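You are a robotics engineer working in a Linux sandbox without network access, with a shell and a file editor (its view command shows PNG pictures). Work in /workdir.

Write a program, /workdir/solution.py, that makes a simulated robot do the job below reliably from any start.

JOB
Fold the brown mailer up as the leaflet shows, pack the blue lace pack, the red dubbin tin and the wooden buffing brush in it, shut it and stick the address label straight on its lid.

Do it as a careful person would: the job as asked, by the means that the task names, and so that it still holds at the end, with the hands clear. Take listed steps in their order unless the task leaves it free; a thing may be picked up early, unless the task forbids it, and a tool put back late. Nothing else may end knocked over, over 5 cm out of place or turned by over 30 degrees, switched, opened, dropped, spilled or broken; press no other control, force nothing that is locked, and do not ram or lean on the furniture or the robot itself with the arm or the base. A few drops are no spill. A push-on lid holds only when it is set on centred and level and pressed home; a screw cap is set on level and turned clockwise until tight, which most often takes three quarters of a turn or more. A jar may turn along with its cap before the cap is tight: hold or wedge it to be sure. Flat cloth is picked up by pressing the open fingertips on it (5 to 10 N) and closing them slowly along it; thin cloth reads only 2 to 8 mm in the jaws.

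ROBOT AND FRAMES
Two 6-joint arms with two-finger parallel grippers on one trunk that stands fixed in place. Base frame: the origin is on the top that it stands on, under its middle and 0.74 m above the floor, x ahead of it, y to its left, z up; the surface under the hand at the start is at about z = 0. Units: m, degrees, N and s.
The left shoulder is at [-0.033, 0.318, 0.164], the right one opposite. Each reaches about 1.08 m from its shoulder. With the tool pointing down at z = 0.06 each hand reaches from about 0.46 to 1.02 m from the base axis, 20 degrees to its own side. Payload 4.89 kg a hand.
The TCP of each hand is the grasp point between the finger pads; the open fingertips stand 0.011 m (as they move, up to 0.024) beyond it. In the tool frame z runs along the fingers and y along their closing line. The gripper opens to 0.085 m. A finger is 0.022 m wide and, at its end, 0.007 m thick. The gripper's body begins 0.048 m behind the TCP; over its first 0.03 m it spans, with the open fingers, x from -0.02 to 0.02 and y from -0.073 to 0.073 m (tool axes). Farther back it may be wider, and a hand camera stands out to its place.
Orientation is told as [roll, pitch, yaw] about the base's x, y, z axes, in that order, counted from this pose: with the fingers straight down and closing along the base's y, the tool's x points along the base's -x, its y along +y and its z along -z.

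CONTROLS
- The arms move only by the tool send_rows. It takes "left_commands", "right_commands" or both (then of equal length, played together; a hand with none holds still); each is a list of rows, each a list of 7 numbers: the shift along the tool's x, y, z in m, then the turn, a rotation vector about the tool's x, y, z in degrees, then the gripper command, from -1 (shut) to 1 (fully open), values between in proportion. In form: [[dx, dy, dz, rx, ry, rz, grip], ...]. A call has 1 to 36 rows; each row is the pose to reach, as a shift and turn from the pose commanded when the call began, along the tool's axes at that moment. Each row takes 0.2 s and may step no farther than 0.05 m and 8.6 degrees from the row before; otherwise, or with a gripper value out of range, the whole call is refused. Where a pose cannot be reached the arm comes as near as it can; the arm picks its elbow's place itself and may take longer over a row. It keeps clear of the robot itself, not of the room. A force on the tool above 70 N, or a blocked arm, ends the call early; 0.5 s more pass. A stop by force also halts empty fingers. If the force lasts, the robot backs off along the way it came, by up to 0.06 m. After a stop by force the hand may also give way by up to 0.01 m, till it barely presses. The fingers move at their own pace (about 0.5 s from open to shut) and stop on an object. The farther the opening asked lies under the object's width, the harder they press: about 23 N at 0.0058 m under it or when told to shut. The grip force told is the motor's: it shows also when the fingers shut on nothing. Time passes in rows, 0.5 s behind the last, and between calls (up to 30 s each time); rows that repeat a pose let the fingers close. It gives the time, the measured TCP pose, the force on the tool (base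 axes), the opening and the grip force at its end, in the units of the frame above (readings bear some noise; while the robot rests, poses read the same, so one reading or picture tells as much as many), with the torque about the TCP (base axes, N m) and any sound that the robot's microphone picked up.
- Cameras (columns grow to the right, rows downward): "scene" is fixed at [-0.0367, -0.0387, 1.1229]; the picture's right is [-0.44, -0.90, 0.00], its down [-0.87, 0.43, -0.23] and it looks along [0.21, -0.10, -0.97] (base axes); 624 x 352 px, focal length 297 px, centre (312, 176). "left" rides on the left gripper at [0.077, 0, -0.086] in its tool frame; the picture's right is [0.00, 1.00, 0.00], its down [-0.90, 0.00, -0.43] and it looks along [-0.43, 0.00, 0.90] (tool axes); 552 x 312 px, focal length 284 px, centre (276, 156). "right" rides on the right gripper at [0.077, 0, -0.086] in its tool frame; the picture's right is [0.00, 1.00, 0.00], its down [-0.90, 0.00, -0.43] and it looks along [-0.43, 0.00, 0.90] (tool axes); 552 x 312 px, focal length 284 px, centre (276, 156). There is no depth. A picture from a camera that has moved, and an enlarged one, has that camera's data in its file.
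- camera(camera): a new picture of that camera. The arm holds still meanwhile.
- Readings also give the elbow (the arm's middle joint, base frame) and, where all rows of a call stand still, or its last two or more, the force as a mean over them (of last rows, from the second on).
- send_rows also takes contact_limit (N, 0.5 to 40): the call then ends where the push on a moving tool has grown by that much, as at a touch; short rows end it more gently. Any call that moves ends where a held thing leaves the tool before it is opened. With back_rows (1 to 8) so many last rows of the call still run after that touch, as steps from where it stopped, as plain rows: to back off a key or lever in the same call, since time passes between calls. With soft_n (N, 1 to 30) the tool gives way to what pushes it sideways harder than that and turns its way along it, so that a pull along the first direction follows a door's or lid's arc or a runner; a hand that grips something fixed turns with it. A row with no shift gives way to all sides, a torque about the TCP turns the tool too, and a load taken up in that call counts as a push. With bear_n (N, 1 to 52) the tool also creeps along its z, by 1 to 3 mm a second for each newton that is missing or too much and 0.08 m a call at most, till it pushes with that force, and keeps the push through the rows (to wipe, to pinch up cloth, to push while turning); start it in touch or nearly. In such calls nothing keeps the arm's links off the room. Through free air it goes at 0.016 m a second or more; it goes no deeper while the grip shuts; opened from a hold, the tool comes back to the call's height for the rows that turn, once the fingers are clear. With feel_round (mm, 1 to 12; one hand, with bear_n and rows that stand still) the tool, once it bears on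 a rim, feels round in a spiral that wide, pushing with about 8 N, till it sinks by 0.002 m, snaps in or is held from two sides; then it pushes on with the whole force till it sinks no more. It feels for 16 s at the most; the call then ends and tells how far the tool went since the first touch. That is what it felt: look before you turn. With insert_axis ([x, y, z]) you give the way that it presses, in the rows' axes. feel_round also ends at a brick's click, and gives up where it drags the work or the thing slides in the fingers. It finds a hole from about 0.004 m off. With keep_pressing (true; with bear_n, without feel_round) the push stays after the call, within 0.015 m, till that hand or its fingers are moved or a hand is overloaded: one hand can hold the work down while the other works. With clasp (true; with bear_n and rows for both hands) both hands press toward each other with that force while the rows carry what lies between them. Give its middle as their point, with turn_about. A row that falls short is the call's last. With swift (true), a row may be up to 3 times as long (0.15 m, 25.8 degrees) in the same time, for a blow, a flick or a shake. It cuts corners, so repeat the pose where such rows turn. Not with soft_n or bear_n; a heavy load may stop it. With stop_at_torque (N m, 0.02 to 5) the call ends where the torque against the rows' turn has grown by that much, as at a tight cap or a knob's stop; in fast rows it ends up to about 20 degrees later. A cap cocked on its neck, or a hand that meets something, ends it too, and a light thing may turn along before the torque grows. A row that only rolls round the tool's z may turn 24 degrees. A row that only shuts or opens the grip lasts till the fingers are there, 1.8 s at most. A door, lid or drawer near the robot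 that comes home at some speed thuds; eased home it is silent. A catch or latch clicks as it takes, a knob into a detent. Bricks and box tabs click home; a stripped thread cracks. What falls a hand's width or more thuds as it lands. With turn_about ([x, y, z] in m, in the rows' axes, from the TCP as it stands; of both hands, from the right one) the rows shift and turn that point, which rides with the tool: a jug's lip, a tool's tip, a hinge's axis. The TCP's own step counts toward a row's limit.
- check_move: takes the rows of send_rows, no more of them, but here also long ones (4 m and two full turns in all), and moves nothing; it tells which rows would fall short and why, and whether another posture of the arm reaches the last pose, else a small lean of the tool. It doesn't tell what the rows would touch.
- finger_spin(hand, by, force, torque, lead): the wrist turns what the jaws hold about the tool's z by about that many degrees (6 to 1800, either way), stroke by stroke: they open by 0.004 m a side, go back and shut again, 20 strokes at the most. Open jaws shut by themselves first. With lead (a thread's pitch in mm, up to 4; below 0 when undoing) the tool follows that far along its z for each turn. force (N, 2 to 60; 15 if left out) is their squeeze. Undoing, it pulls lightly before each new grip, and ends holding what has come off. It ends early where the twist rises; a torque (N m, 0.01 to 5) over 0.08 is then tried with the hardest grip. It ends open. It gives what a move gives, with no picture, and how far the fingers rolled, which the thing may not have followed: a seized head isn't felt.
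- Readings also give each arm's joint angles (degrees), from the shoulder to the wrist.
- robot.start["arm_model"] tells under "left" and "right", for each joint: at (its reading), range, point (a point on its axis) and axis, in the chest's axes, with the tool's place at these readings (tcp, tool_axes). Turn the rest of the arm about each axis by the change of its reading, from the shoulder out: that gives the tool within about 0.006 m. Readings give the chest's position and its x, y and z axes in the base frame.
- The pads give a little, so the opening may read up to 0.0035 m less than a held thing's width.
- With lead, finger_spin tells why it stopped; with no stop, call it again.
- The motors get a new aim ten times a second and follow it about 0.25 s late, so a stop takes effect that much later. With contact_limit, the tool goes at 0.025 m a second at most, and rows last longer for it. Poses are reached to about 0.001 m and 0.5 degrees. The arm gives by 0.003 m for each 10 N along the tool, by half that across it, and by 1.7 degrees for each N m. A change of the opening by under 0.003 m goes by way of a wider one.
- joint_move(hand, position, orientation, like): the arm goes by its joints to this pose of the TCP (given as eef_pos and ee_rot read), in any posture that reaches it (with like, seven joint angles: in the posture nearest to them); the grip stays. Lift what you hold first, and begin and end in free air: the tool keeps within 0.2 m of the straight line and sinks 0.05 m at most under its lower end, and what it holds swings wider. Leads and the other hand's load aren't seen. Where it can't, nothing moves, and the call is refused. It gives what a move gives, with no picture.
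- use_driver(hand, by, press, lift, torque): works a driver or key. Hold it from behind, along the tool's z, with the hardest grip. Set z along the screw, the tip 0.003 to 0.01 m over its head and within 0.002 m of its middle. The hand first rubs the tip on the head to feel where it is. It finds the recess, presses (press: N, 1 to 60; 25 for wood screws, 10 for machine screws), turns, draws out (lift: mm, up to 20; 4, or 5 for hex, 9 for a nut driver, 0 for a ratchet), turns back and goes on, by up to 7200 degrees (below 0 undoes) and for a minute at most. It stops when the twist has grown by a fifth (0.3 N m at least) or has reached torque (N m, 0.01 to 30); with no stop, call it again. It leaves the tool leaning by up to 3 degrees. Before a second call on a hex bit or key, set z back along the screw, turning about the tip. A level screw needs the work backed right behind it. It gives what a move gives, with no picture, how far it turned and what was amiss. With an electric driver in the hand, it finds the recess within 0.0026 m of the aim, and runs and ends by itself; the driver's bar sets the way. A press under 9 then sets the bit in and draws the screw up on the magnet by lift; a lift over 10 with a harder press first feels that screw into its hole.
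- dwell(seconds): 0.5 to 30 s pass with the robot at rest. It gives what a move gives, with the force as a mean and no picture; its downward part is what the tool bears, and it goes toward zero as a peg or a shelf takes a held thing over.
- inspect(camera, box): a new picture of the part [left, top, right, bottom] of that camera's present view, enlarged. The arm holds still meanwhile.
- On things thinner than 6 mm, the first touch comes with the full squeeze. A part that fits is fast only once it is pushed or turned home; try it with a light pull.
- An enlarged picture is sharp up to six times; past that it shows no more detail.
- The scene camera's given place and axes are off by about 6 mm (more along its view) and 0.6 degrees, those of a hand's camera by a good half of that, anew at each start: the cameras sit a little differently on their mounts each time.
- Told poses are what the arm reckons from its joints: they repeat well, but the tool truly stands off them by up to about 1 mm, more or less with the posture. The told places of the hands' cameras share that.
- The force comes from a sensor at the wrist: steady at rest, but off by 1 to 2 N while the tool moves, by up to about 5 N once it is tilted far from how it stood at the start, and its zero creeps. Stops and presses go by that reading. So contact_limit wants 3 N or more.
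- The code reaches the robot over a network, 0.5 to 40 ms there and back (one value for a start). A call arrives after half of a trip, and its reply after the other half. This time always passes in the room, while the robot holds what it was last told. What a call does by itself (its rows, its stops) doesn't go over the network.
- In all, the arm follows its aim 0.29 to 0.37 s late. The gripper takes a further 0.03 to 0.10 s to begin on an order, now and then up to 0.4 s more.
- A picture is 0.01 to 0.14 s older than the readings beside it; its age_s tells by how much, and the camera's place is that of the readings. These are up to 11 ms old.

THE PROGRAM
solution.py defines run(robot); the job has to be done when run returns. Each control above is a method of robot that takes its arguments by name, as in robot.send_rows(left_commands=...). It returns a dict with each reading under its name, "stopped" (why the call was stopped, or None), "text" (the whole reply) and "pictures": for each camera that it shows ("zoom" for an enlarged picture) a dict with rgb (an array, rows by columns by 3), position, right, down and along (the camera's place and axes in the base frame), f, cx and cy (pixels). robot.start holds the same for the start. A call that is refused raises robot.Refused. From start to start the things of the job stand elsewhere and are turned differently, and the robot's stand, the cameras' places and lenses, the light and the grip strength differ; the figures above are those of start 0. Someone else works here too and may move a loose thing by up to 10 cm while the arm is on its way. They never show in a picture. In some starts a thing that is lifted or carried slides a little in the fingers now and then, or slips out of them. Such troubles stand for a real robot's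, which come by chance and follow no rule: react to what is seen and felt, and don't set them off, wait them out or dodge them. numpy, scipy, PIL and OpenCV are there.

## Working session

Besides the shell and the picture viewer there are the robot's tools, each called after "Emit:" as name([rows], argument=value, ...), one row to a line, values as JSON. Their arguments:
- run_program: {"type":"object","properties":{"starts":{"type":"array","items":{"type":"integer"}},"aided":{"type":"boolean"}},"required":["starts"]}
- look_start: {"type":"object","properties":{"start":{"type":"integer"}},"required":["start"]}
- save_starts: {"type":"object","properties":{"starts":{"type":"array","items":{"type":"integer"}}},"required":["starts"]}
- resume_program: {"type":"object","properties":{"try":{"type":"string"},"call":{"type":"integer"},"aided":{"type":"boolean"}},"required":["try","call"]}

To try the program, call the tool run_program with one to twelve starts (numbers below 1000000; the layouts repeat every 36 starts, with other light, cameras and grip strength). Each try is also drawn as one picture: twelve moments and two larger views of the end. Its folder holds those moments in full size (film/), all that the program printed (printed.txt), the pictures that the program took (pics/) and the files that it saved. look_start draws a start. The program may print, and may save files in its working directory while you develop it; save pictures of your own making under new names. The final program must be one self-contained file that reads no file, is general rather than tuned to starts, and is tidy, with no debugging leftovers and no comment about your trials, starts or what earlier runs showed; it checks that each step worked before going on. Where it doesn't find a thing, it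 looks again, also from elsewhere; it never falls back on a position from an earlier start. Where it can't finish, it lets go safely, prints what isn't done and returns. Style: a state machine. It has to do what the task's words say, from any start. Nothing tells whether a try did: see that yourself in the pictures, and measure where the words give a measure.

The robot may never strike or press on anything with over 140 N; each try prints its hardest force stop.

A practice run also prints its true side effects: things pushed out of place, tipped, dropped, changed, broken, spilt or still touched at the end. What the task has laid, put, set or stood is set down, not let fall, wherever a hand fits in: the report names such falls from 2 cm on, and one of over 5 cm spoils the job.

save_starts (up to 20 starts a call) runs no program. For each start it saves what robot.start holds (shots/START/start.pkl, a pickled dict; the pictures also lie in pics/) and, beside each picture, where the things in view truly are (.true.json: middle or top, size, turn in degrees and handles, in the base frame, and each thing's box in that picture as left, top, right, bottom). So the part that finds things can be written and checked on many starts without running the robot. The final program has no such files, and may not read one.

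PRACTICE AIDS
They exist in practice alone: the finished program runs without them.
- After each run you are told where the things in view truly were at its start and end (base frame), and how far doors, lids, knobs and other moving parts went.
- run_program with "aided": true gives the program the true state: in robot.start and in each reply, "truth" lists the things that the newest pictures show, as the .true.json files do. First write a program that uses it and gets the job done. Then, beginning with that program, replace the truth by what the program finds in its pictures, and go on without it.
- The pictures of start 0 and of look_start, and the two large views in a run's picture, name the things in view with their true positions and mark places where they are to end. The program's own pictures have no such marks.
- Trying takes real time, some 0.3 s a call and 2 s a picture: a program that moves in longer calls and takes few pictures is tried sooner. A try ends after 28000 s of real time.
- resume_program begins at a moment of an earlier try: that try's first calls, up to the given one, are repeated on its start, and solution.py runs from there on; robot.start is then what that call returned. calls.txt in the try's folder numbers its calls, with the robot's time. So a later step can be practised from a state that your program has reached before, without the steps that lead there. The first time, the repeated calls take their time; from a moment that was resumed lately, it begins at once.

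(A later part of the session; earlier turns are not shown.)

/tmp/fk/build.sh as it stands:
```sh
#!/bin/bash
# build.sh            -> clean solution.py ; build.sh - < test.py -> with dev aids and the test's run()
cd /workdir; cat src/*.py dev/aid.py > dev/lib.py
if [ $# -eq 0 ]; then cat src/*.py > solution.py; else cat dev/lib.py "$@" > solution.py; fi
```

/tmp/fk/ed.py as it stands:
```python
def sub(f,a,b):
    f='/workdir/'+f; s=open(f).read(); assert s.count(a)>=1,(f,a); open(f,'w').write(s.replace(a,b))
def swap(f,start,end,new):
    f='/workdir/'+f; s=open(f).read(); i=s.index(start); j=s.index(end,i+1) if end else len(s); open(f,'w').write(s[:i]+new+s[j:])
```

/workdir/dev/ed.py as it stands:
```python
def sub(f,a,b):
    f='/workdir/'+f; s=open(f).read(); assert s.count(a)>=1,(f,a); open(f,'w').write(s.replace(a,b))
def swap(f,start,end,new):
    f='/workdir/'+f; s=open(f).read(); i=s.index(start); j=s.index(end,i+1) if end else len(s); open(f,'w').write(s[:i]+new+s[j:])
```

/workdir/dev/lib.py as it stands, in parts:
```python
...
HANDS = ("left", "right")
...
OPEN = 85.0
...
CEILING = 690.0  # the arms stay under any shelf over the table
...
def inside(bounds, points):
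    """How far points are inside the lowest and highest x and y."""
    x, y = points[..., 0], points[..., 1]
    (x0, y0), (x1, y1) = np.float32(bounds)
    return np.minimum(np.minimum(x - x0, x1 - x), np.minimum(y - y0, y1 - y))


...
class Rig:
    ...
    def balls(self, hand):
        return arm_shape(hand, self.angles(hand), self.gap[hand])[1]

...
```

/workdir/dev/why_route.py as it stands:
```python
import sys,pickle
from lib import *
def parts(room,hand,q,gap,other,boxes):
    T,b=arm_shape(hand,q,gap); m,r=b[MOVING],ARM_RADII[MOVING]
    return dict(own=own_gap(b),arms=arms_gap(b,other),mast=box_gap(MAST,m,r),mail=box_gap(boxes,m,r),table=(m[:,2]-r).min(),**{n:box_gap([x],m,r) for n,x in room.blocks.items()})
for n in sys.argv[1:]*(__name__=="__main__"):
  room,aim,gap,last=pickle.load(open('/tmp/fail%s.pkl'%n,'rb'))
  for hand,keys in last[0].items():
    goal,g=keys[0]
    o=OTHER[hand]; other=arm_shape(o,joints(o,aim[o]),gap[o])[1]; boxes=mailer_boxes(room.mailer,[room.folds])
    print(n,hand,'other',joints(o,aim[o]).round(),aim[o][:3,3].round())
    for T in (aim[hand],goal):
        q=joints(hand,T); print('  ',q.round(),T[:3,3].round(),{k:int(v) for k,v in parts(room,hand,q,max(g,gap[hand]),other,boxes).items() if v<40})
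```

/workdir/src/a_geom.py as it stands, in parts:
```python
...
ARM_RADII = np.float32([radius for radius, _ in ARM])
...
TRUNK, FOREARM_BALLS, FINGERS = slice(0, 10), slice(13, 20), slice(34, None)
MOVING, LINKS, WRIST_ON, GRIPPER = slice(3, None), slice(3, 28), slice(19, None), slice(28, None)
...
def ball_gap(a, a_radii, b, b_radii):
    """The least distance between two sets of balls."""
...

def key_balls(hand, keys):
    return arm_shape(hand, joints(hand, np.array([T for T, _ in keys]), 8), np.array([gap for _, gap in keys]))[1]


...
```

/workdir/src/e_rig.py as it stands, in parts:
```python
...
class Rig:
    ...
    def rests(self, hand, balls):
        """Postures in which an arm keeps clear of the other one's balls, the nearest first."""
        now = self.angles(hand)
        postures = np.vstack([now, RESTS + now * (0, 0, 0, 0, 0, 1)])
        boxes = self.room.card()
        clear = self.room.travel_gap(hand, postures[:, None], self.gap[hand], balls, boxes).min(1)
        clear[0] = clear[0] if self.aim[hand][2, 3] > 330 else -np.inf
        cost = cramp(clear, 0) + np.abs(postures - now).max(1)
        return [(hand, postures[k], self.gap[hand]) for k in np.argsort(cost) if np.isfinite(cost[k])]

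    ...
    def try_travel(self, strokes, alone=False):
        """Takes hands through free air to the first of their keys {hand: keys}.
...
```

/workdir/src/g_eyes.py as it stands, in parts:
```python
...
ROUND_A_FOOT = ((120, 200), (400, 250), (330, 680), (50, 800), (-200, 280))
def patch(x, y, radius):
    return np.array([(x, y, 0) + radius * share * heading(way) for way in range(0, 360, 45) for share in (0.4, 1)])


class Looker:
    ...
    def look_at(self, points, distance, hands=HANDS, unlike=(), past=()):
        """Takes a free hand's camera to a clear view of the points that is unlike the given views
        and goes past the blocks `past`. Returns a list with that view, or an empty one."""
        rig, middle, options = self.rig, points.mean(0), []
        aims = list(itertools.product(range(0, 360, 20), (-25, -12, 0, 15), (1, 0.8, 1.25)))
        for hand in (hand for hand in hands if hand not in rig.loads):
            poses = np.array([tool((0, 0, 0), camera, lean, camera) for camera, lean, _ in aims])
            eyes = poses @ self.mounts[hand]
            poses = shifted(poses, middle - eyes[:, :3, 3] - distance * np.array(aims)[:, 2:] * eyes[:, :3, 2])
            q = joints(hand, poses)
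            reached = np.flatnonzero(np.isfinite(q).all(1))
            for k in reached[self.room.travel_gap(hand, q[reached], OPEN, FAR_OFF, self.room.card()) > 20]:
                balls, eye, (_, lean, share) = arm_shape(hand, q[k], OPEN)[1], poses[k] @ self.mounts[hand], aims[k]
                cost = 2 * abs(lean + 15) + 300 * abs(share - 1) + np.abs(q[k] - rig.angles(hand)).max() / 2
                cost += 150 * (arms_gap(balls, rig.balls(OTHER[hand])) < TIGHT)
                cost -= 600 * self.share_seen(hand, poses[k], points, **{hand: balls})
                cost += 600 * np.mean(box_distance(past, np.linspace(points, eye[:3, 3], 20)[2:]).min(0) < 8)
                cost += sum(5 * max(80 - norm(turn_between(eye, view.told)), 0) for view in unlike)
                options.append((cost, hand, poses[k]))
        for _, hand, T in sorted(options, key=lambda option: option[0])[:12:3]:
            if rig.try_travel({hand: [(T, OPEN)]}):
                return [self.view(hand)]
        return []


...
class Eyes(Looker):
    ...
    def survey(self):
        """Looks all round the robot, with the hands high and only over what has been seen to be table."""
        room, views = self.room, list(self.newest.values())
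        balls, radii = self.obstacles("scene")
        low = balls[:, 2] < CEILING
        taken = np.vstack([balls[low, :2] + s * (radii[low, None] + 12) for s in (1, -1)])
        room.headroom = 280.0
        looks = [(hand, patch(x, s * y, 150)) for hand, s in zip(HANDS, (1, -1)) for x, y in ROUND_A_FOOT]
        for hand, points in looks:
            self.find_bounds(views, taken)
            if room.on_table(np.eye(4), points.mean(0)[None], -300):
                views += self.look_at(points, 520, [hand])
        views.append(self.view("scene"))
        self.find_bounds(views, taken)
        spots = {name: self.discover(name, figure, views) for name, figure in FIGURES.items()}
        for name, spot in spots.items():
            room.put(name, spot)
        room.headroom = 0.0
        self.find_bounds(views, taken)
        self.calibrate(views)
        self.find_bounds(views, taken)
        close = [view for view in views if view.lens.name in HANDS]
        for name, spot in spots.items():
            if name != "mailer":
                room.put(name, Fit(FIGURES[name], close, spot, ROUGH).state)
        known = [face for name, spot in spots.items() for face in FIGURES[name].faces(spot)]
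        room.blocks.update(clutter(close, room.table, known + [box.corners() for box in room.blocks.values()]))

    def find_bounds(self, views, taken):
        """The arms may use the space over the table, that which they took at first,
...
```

View /workdir/pics/m.png

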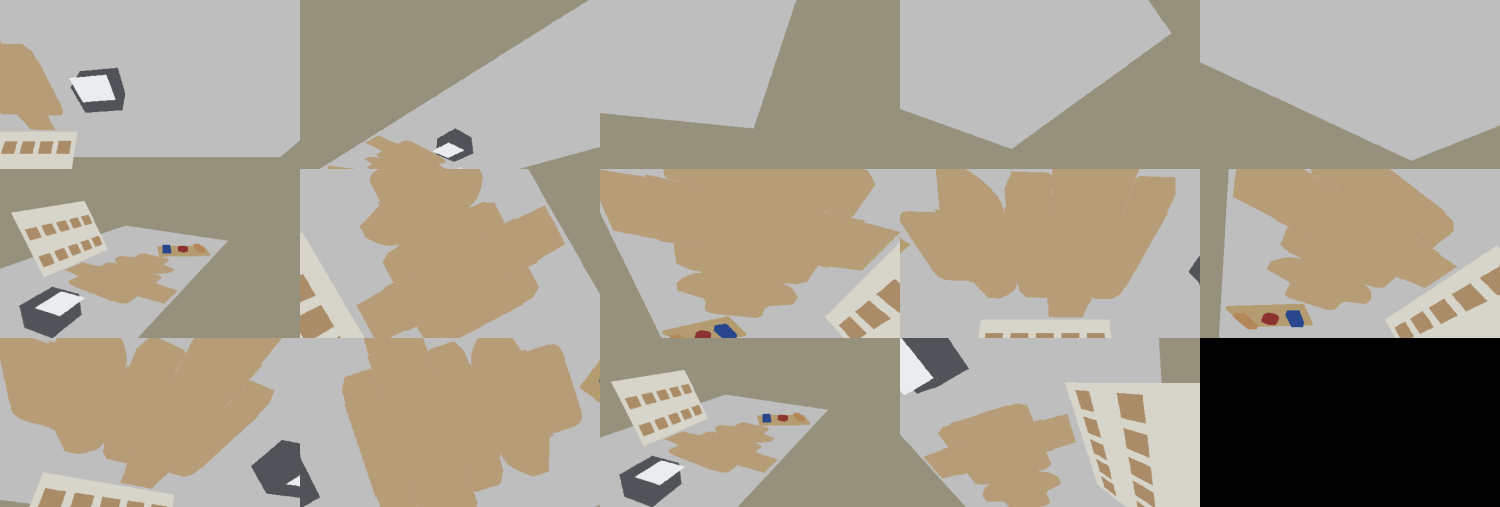

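```bash
cd /workdir/dev && cat > /tmp/e.py <<'E'
from ed import *
f='src/g_eyes.py'
sub(f,"            if rig.try_travel({hand: [(T, OPEN)]}):","            if any(rig.try_travel({hand: [(T, OPEN)]}, alone) for alone in (True, False)):")
swap(f,"        looks = [(hand, patch","        views.append(self.view(\"scene\"))","""        looks = [(hand, x, s * y) for hand, s in zip(HANDS, (1, -1)) for x, y in ROUND_A_FOOT]
        for look in 2 * looks:
            if look in looks and inside(room.table, np.array(look[1:])) > -330:
                for view in self.look_at(patch(*look[1:], 150), 520, look[:1]):
                    views.append(view)
                    looks.remove(look)
                    self.find_bounds(views, taken)
""")
sub(f,"        room.headroom = 280.0\n","        room.headroom = 280.0\n        self.find_bounds(views, taken)\n")
sub('src/e_rig.py','[2, 3] > 330','[2, 3] > 300')
sub('dev/why_route.py','room,aim,gap,last=','room,aim,gap,last,loads=')
sub('dev/why_route.py','table=(m','walls=(inside(room.walls,m)-r).min(),ceil=(CEILING-m[:,2]-r).min(),table=(m')
E
PYTHONPATH=. python /tmp/e.py; ./build.sh; python why_route.py 11; export OMP_NUM_THREADS=1; time timeout 500 python fake.py -v 9 19
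```

```text
11 right other [ 60.  12. 112. 124.  90.   7.] [201. -91. 119.]
9: survey t80 p22 c10 [  5.   5.  -5. -15.] [] r_188,221,2 r_313,235,4 FRr36 r>272,114,-56 LIr24 BAl90 SIr245 l>273,155,-127 SIl245 PIl269 PIl0 PIl0 r>273,154,-103 WIl0 r>274,155,-43 WIr0 SHl40 PEl81 FAIL return arrays must be of ArrayType stick/back_off/clearance/travel_gap/arm_gapgap
    return np.minimum(*(ball_gap(balls[..., a, :], ARM_RADII[a], balls[..., b, :], ARM_RADII[b]) - keep
           ~~~~~~~~~~^^^^^^^^^^^^^^^^^^^^^^^^^^^^^^^^^^^^^^^^^^^^^^^^^^^^^^^^^^^^^^^^^^^^^^^^^^^^^^^^^^
                        for a, b, keep in ((TRUNK, WRIST_ON, 26), (FOREARM_BALLS, GRIPPER, 10),
                        ^^^^^^^^^^^^^^^^^^^^^^^^^^^^^^^^^^^^^^^^^^^^^^^^^^^^^^^^^^^^^^^^^^^^^^^
                                           (FOREARM_BALLS, FINGERS, 30))))
                                           ^^^^^^^^^^^^^^^^^^^^^^^^^^^^^^^
TypeError: return arrays must be of ArrayType
 sim 548 cpu 79 pics 148
19: survey t58 p22 c12 [ 5.  5. -5. -5.] [] l_74,-268,-111 l@48,-273,-101 l@45,-234,-71 l_22,-166,-66 FRr309 r>302,-167,90 LIr418 r_301,-107,90 BAr154 r>281,73,90 l>400,313,-90 SIl245 r>375,193,78 SIl659 r>354,252,-90 SIr245 r>351,231,-78 PIr348 PIr44 PIr0 r>290,51,-90 WIl0 WIr171 r>327,69,-149 SHl0 PEl251 FAIL return arrays must be of ArrayType stick/back_off/clearance/travel_gap/arm_gapgap
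    return np.minimum(*(ball_gap(balls[..., a, :], ARM_RADII[a], balls[..., b, :], ARM_RADII[b]) - keep
           ~~~~~~~~~~^^^^^^^^^^^^^^^^^^^^^^^^^^^^^^^^^^^^^^^^^^^^^^^^^^^^^^^^^^^^^^^^^^^^^^^^^^^^^^^^^^
                        for a, b, keep in ((TRUNK, WRIST_ON, 26), (FOREARM_BALLS, GRIPPER, 10),
                        ^^^^^^^^^^^^^^^^^^^^^^^^^^^^^^^^^^^^^^^^^^^^^^^^^^^^^^^^^^^^^^^^^^^^^^^
                                           (FOREARM_BALLS, FINGERS, 30))))
                                           ^^^^^^^^^^^^^^^^^^^^^^^^^^^^^^^
TypeError: return arrays must be of ArrayType
 sim 657 cpu 143 pics 184Traceback (most recent call last):
  File "/workdir/dev/why_route.py", line 13, in <module>
    q=joints(hand,T); print('  ',q.round(),T[:3,3].round(),{k:int(v) for k,v in parts(room,hand,q,max(g,gap[hand]),other,boxes).items() if v<40})
                                                                                ~~~~~^^^^^^^^^^^^^^^^^^^^^^^^^^^^^^^^^^^^^^^^^^
  File "/workdir/dev/why_route.py", line 5, in parts
    return dict(own=own_gap(b),arms=arms_gap(b,other),mast=box_gap(MAST,m,r),mail=box_gap(boxes,m,r),walls=(inside(room.walls,m)-r).min(),ceil=(CEILING-m[:,2]-r).min(),table=(m[:,2]-r).min(),**{n:box_gap([x],m,r) for n,x in room.blocks.items()})
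                    ~~~~~~~^^^
  File "/workdir/dev/lib.py", line 225, in own_gap
    return np.minimum(*(ball_gap(balls[..., a, :], ARM_RADII[a], balls[..., b, :], ARM_RADII[b]) - keep
           ~~~~~~~~~~^^^^^^^^^^^^^^^^^^^^^^^^^^^^^^^^^^^^^^^^^^^^^^^^^^^^^^^^^^^^^^^^^^^^^^^^^^^^^^^^^^
                        for a, b, keep in ((TRUNK, WRIST_ON, 26), (FOREARM_BALLS, GRIPPER, 10),
                        ^^^^^^^^^^^^^^^^^^^^^^^^^^^^^^^^^^^^^^^^^^^^^^^^^^^^^^^^^^^^^^^^^^^^^^^
                                           (FOREARM_BALLS, FINGERS, 30))))
                                           ^^^^^^^^^^^^^^^^^^^^^^^^^^^^^^^
TypeError: return arrays must be of ArrayType

real	2m24.555s
user	3m42.693s
sys	0m0.492s
```

```bash
cd /workdir/dev && cat > /tmp/e.py <<'E'
from ed import *
swap('src/a_geom.py','    return np.minimum(*(ball_gap','def key_balls','''    pairs = (TRUNK, WRIST_ON, 26), (FOREARM_BALLS, GRIPPER, 10), (FOREARM_BALLS, FINGERS, 30)
    return np.min([ball_gap(balls[..., a, :], ARM_RADII[a], balls[..., b, :], ARM_RADII[b]) - keep
                   for a, b, keep in pairs], 0)


''')
E
PYTHONPATH=. python /tmp/e.py; ./build.sh; cat maps.py
```

```text
import sys,pickle
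from lib import *
from PIL import Image
def draw(room,folds,steps,name):
    xs,ys=np.arange(100,640,15),np.arange(-500,520,15); tiles=[]
    boxes, rim = standing_boxes([folds]), mailer_rim(folds)
    reach=hauls(room,folds); ok=reach.spots[np.isfinite(reach.cost)]
    for yaw in range(-180,180,15):
        S=np.array([(x,y,yaw) for x in xs[::-1] for y in ys[::-1]],float); F=lying(*S.T)
        free=room.mailer_gap(F,rim)[0]>10; im=np.zeros((len(S),3),np.uint8); im[free]=90
        fit=np.zeros(len(S),bool)
        for g in reach.grips: fit[free]|=grip_fits(room,*g[:2],F[free],rim,boxes)
        im[fit]=(0,0,255)
        o=ok[np.abs(wrap(ok[:,2]-yaw))<=6]
        if len(o): im[fit&(np.abs(S[:,None,:2]-o[:,:2]).max(-1).min(1)<=10)]=(0,200,255)
        good=np.zeros(len(S),bool); good[free]=np.isfinite(rate_step(room,steps,F[free],10)[0]); im[good,0]=255
        t=cv2.resize(im.reshape(len(xs),len(ys),3),None,fx=3,fy=3,interpolation=0); cv2.putText(t,str(yaw),(2,12),0,0.4,(255,255,0)); t[0]=t[:,0]=255; tiles.append(t)
    return np.vstack([np.hstack(tiles[k:k+6]) for k in range(0,24,6)])
ims=[]
for n in sys.argv[1:]:
    room=pickle.load(open('/tmp/fail%s.pkl'%n,'rb'))[0]; print(n,room.folds,room.table,room.walls,{k:spot_of(b.frame).round() for k,b in room.blocks.items()})
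    stage = next(s for s in (folding_steps, packing_steps, closing_steps) if s(room, room.folds))
    ims.append(draw(room,room.folds,stage(room,room.folds),n))
Image.fromarray(np.vstack(ims)).save('/workdir/pics/m.png')
```

```bash
cd /workdir; wc -l src/*.py dev/*.py | tail -50
```

```text
   236 src/a_geom.py
   119 src/b_mailer.py
   409 src/c_strokes.py
   499 src/d_plan.py
   211 src/e_rig.py
   366 src/f_sight.py
   283 src/g_eyes.py
   355 src/h_job.py
    86 dev/aid.py
    25 dev/cal.py
    28 dev/cal2.py
    54 dev/col.py
     6 dev/d1.py
    12 dev/d2.py
    12 dev/d3.py
    10 dev/d4.py
    17 dev/data.py
    36 dev/diag.py
    15 dev/drags.py
     4 dev/ed.py
    97 dev/exp.py
    14 dev/fail.py
    76 dev/fake.py
    80 dev/kin.py
    24 dev/layouts.py
  2564 dev/lib.py
    24 dev/maps.py
     5 dev/mk_layouts.py
     6 dev/mont.py
    24 dev/ortho.py
    32 dev/t1.py
     2 dev/t_full.py
    16 dev/t_head.py
    13 dev/t_label.py
     1 dev/t_layouts.py
    25 dev/t_push.py
    75 dev/t_rec.py
    20 dev/vm.py
    44 dev/vt.py
    13 dev/why_route.py
  5938 total
```

```bash
cd /workdir; cat src/a_geom.py src/b_mailer.py
```

```text
"""Fold the mailer, pack the three goods, shut it and stick the label on.

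Lengths are in mm and angles in degrees, except in the calls to the robot.
The mailer's frame has its origin under the middle of its floor, x to its
right and y toward its lid.
"""
import copy
import functools
import itertools
import re

import cv2
import numpy as np
from scipy import ndimage, sparse
from scipy.optimize import least_squares
from scipy.sparse.csgraph import dijkstra
from scipy.spatial.transform import Rotation


class Trouble(Exception):
    """A step did not go as it should."""


class Moved(Trouble):
    """A thing is not where it was when the step was planned."""


class Cramped(Trouble):
    """The arms have too little room for what was planned."""


class Lost(Trouble):
    """A thing is not found anywhere."""


# --------------------------------------------------------------------------
# Poses
# --------------------------------------------------------------------------

X, Y, Z = np.eye(3)
DOWN = np.diag([-1.0, 1.0, -1.0])
FLIP_X = np.diag([-1.0, 1.0, 1.0, 1.0])
FLIP_Y = np.diag([1.0, -1.0, 1.0, 1.0])


def sin(degrees):
    return np.sin(np.radians(degrees))


def cos(degrees):
    return np.cos(np.radians(degrees))


def atan2(y, x):
    return np.degrees(np.arctan2(y, x))


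def wrap(degrees, period=360.0):
    return (degrees + period / 2) % period - period / 2


def norm(v):
    return np.sqrt(np.einsum("...i,...i", v, v))


def heading(degrees):
    return np.array([cos(degrees), sin(degrees), 0.0])


def rot(axis, degrees):
    """Rotation matrices about one unit axis."""
    x, y, z = axis
    cross = np.array([(0, -z, y), (z, 0, -x), (-y, x, 0)], float)
    angle = np.asarray(degrees, float)[..., None, None]
    return np.eye(3) + sin(angle) * cross + (1 - cos(angle)) * (cross @ cross)


def pose(place=(0, 0, 0), axes=np.eye(3)):
    T = np.zeros(np.broadcast_shapes(np.shape(place)[:-1], np.shape(axes)[:-2]) + (4, 4))
    T[..., :3, :3], T[..., :3, 3], T[..., 3, 3] = axes, place, 1
    return T


def lying(x, y, yaw, z=0.0):
    """The pose of something level."""
    return pose(np.stack(np.broadcast_arrays(x, y, z), -1), rot(Z, yaw))


def spot_of(T):
    """x, y and yaw of something level."""
    return np.stack([T[..., 0, 3], T[..., 1, 3], atan2(T[..., 1, 0], T[..., 0, 0])], -1)


def hinge(point, axis, degrees):
    """A turn about an axis through a point."""
    R = rot(axis, degrees)
    return pose(point - R @ np.asarray(point, float), R)


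inv = np.linalg.inv


def apply(T, points):
    points = np.asarray(points, float)
    if points.ndim == 1:
        return T[..., :3, :3] @ points + T[..., :3, 3]
    return points @ np.swapaxes(T[..., :3, :3], -1, -2) + T[..., None, :3, 3]


def shifted(T, shift):
    return pose(shift) @ T


def turn_between(A, B):
    return Rotation.from_matrix(A[:3, :3].T @ B[:3, :3]).as_rotvec(degrees=True)


def blend(A, B, share):
    turn = Rotation.from_rotvec(share * turn_between(A, B), degrees=True).as_matrix()
    return pose(A[:3, 3] + share * (B[:3, 3] - A[:3, 3]), A[:3, :3] @ turn)


# --------------------------------------------------------------------------
# The arms
# --------------------------------------------------------------------------

HANDS = ("left", "right")
OTHER = {"left": "right", "right": "left"}
OPEN = 85.0
SHOULDER = np.array([60.0, -420.0, 164.0])  # the left arm mirrors the right one
UPPER_ARM, FOREARM, WRIST_ASIDE, WRIST, HAND = 425.0, 392.0, 134.0, 100.0, 242.0
JOINT_RANGE = np.array([[-165, 165], [-60, 108], [18, 160], [-60, 200], [18, 162], [-171, 171]], float)

# The arm as a chain of balls (radius, place), from its foot to its fingertips.
ARM = ([(66, dict(shoulder=1, up=d)) for d in (-120, -50, 15)]
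       + [(60, dict(shoulder=1, aside=d)) for d in (80, 155)]
       + [(52, dict(shoulder=1, aside=138, upper=d)) for d in (75, 145, 215, 285, 355)]
       + [(57, dict(elbow=1, aside=d)) for d in (140, 80, 15)]
       + [(42, dict(elbow=1, fore=d)) for d in (60, 115, 170, 225, 280, 335)]
       + [(42, dict(wrist=1, aside=d)) for d in (-147, -100, -50)]
       + [(42, dict(wrist=1, ahead=d)) for d in (-8, 45)]
       + [(r, dict(tcp=1, x=x, z=z)) for r, x, z in
          ((42, 0, -262), (42, 0, -235), (41, 0, -205), (40, 0, -175), (40, 0, -140), (39, 0, -105), (34, 0, -72),
           (20, 81, -94), (13, 55, -110), (24, -42, -93))]
       + [ball for s in (1, -1) for ball in
          ((21, dict(tcp=1, y=43 * s, pad=0.24 * s, z=-66)), (22, dict(tcp=1, y=30 * s, pad=0.56 * s, z=-35)),
           (16, dict(tcp=1, y=8 * s, pad=s, tip=1, z=-32)), (12, dict(tcp=1, y=3 * s, pad=s, tip=1, z=-11)))])
ARM_RADII = np.float32([radius for radius, _ in ARM])
ARM_BERTH = np.array([18] * 13 + [6] * 6 + [0] * 23)
TRUNK, FOREARM_BALLS, FINGERS = slice(0, 10), slice(13, 20), slice(34, None)
MOVING, LINKS, WRIST_ON, GRIPPER = slice(3, None), slice(3, 28), slice(19, None), slice(28, None)


def finger_length(gap):
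    """How far the fingertips stand beyond the TCP at this opening."""
    return 24.2 - 57 * (0.996 - np.sqrt(1 - (np.asarray(gap) / 114 - 0.0906) ** 2))


def tool(tip, camera, lean=0.0, toward=0.0, gap=0.0):
    """The TCP pose with the fingertips at tip, the camera on the side of the
    heading `camera`, and the hand leaning toward the heading `toward`."""
    axes = rot(heading(toward + 90), lean) @ rot(Z, camera - 180) @ DOWN
    return pose(np.asarray(tip, float) - finger_length(gap) * axes[:, 2], axes)


def joints(hand, T, slack=0.0):
    """Joint angles for TCP poses; NaN where they are out of range by more than the slack."""
    if hand == "left":
        T = FLIP_Y @ T @ FLIP_Y
    wrist = T[..., :3, 3] - HAND * T[..., :3, 2] - SHOULDER
    with np.errstate(invalid="ignore"):
        out = np.sqrt(wrist[..., 0] ** 2 + wrist[..., 1] ** 2 - WRIST_ASIDE ** 2)
        q1 = wrap(atan2(wrist[..., 1], wrist[..., 0]) - atan2(WRIST_ASIDE, out))
        axes = rot(Z, -q1) @ T[..., :3, :3]
        q5 = np.degrees(np.arccos(-axes[..., 1, 2]))
        pitch = atan2(-axes[..., 0, 2], -axes[..., 2, 2])
        r, h = out - WRIST * cos(pitch), wrist[..., 2] + WRIST * sin(pitch)
        q3 = np.degrees(np.arccos((r * r + h * h - UPPER_ARM ** 2 - FOREARM ** 2) / (2 * UPPER_ARM * FOREARM)))
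        q2 = atan2(r, h) - atan2(FOREARM * sin(q3), UPPER_ARM + FOREARM * cos(q3))
        roll = np.swapaxes(rot(Y, pitch) @ rot(X, q5 - 90) @ DOWN, -1, -2) @ axes
        q = np.stack([q1, q2, q3, wrap(q2 + q3 - pitch - 100) + 100, q5, atan2(roll[..., 1, 0], roll[..., 0, 0])], -1)
        within = ((q > JOINT_RANGE[:, 0] - slack) & (q < JOINT_RANGE[:, 1] + slack)).all(-1) & (out > 70 - 5 * slack)
    return np.where(within[..., None], q, np.nan)


def arm_shape(hand, q, gap):
    """The TCP poses and the middles of the arm's balls at these joint angles."""
    swing = rot(Z, q[..., 0])
    aside = swing @ Y
    upper, fore = swing @ rot(Y, q[..., 1]) @ Z, swing @ rot(Y, q[..., 1] + q[..., 2]) @ Z
    pitched = swing @ rot(Y, q[..., 1] + q[..., 2] - q[..., 3])
    ahead = pitched @ X
    axes = pitched @ rot(X, q[..., 4] - 90) @ DOWN @ rot(Z, q[..., 5])
    elbow = SHOULDER + UPPER_ARM * upper + 7 * aside
    wrist = elbow + FOREARM * fore + 127 * aside
    tcp = wrist + WRIST * ahead + HAND * axes[..., 2]
    half, tip = np.asarray(gap)[..., None] / 2, finger_length(gap)[..., None]
    x, y, z = np.moveaxis(axes, -1, 0)
    parts = dict(shoulder=SHOULDER, elbow=elbow, wrist=wrist, tcp=tcp, up=Z, aside=aside, upper=upper, fore=fore,
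                 ahead=ahead, x=x, y=y, z=z, pad=half * y, tip=tip * z)
    weights = np.float32([[place.get(name, 0) for name in parts] for _, place in ARM])
    T, balls = pose(tcp, axes), weights @ np.stack(np.broadcast_arrays(*parts.values()), -2, dtype=np.float32)
    if hand == "left":
        T, balls = FLIP_Y @ T @ FLIP_Y, balls * np.float32([1, -1, 1])
    return T, balls


def ball_gap(a, a_radii, b, b_radii):
    """The least distance between two sets of balls."""
    gaps = a @ np.swapaxes(-2 * b, -1, -2)
    gaps += np.einsum("...i,...i", a, a)[..., :, None] + 1
    gaps += np.einsum("...i,...i", b, b)[..., None, :]
    np.sqrt(gaps, out=gaps)
    gaps -= np.float32(a_radii[:, None] + b_radii)
    return gaps.min((-1, -2))


def arms_gap(a, b):
    """How far two arms are from where the robot would stop them."""
    return ball_gap(a, ARM_RADII + ARM_BERTH, b, ARM_RADII + ARM_BERTH)


def own_gap(balls):
    """How far an arm is from where the robot would stop it short of itself."""
    pairs = (TRUNK, WRIST_ON, 26), (FOREARM_BALLS, GRIPPER, 10), (FOREARM_BALLS, FINGERS, 30)
    return np.min([ball_gap(balls[..., a, :], ARM_RADII[a], balls[..., b, :], ARM_RADII[b]) - keep
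                   for a, b, keep in pairs], 0)


def key_balls(hand, keys):
    return arm_shape(hand, joints(hand, np.array([T for T, _ in keys]), 8), np.array([gap for _, gap in keys]))[1]


RESTS = np.array([(swing, -21, 106, 85, 90, 0) for swing in range(-140, 101, 30)], float)
FAR_OFF = np.full((len(ARM), 3), 3000, np.float32)
SWUNG_AWAY = {hand: arm_shape(hand, RESTS[0], OPEN)[1] for hand in HANDS}


# --------------------------------------------------------------------------
# The mailer
# --------------------------------------------------------------------------

CARD = 3.0
SIDES = {"right": 1, "left": -1}
SIDE_PANELS = ("front ear", "back ear", "outer wall", "wall top", "inner wall")
GOODS = {"lace pack": (42, 90, 17), "dubbin tin": (53, 53, 18), "buffing brush": (34, 100, 19)}
PACKED_AT = {"lace pack": (-61, 4), "dubbin tin": (55, -14), "buffing brush": (-5, 4)}
LABEL, LABEL_AT = (100, 92), (15, 2, 79)


def both_halves(points):
    return points + [(-x, y) for x, y in points[::-1]]


def make_panels():
    """name: (parent, nearest point of its crease, outline) on the flat blank."""
    panels = {
        "floor": (None, None, both_halves([(103.3, -58.9), (103.3, 58.9)])),
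        "front wall": ("floor", (0, -58.9), both_halves([(100, -135.5), (100, -58.9)])),
        "back wall": ("floor", (0, 58.9), both_halves([(100, 58.9), (100, 136.1)])),
        "lid": ("back wall", (0, 136.1), both_halves([(93, 136.1), (93, 250.5)])),
        "tuck flap": ("lid", (0, 250.5), both_halves([(88, 250.5), (88, 298), (85, 309.5), (76.5, 318), (65, 321)])),
    }
    ear = [(100, 61), (151, 61), (154, 65), (154, 117), (130, 131), (100, 133)]
    right = {
        "front ear": ("front wall", 100, [(x, -y) for x, y in ear[::-1]]),
        "back ear": ("back wall", 100, ear),
        "outer wall": ("floor", 103.3, [(103.3, -60), (180.3, -60), (180.3, 60), (103.3, 60)]),
        "wall top": ("outer wall", 180.3, [(180.3, -56.5), (187, -56.5), (187, 56.5), (180.3, 56.5)]),
        "inner wall": ("wall top", 187, [(187, -56.2), (260, -53), (260, 53), (187, 56.2)]),
        "lid wing": ("lid", 92.3, [(92.3, 138), (104, 139), (118, 144), (130, 152), (145, 167), (160, 187),
                                   (160.5, 220), (92.3, 243)]),
    }
    for side, s in SIDES.items():
        for name, (parent, crease, outline) in right.items():
            parent = parent if parent not in right else f"{side} {parent}"
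            panels[f"{side} {name}"] = (parent, (s * crease, 0), [(s * x, y) for x, y in outline[::s]])
    return {name: (parent, crease, np.array([(x, y, CARD / 2) for x, y in outline]))
            for name, (parent, crease, outline) in panels.items()}


PANELS = make_panels()


def panel_poses(folds):
    """Where the folds (name: degrees) take each panel of the flat blank."""
    poses = {}
    for name, (parent, crease, _) in PANELS.items():
        poses[name] = poses.get(parent, np.eye(4))
        if folds.get(name):
            axis = np.sign([crease[1], -crease[0], 0])
            poses[name] = poses[name] @ hinge((*crease, CARD / 2), axis, folds[name])
    return poses


def along_outline(corners, spacing):
    """Points round a polygon, its corners among them."""
    ends = np.roll(corners, -1, 0)
    return np.vstack([np.linspace(a, b, int(norm(b - a) // spacing) + 1, endpoint=False)
                      for a, b in zip(corners, ends)])


def mailer_rim(folds):
    points = np.vstack([apply(T, along_outline(PANELS[name][2], 30)) for name, T in panel_poses(folds).items()])
    return points[np.unique(np.round(points / 12), axis=0, return_index=True)[1]]


class Box:
    """A block between two corners of its own frame."""

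    def __init__(self, frame, low, high):
        low, high = np.array(low, float), np.array(high, float)
        self.frame, self.half = frame @ pose((low + high) / 2), np.float32((high - low) / 2)
        self.inward = np.float32(inv(self.frame))

    def moved(self, frame):
        return Box(frame @ self.frame, -self.half, self.half)

    def corners(self):
        return apply(self.frame, np.array(list(itertools.product((-1, 1), repeat=3))) * self.half)


def mailer_boxes(frame, shapes):
    """Blocks for the panels under each of these folds, with the sway of an open lid."""
    boxes = {}
    for folds in shapes:
        for sway in (-5, 3, 11) if "back wall" in folds and "lid" not in folds else (0,):
            for name, T in panel_poses({**folds, "back wall": folds.get("back wall", 0) + sway}).items():
                outline = PANELS[name][2]
                boxes[name, T.tobytes()] = Box(frame @ T, outline.min(0) - 1.5 * Z, outline.max(0) + 1.5 * Z)
    return list(boxes.values())


def standing_boxes(shapes):
    return [box for box in mailer_boxes(np.eye(4), shapes) if box.corners()[:, 2].max() > 30]


def box_distance(boxes, points):
    """How far each point is from the nearest block."""
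    columns = np.ascontiguousarray(points.reshape(-1, 3).T, np.float32)
    least = np.full(columns.shape[1], np.inf, np.float32)
    for box in boxes:
        local = box.inward[:3, :3] @ columns
        local += box.inward[:3, 3:]
        np.abs(local, out=local)
        local -= box.half[:, None]
        np.maximum(local, 0, out=local)
        local *= local
        np.minimum(least, local.sum(0), out=least)
    return np.sqrt(least).reshape(points.shape[:-1])


def box_gap(boxes, balls, radii):
    """The least distance between blocks and a set of balls."""
    return (box_distance(boxes, balls) - radii).min(-1)
```

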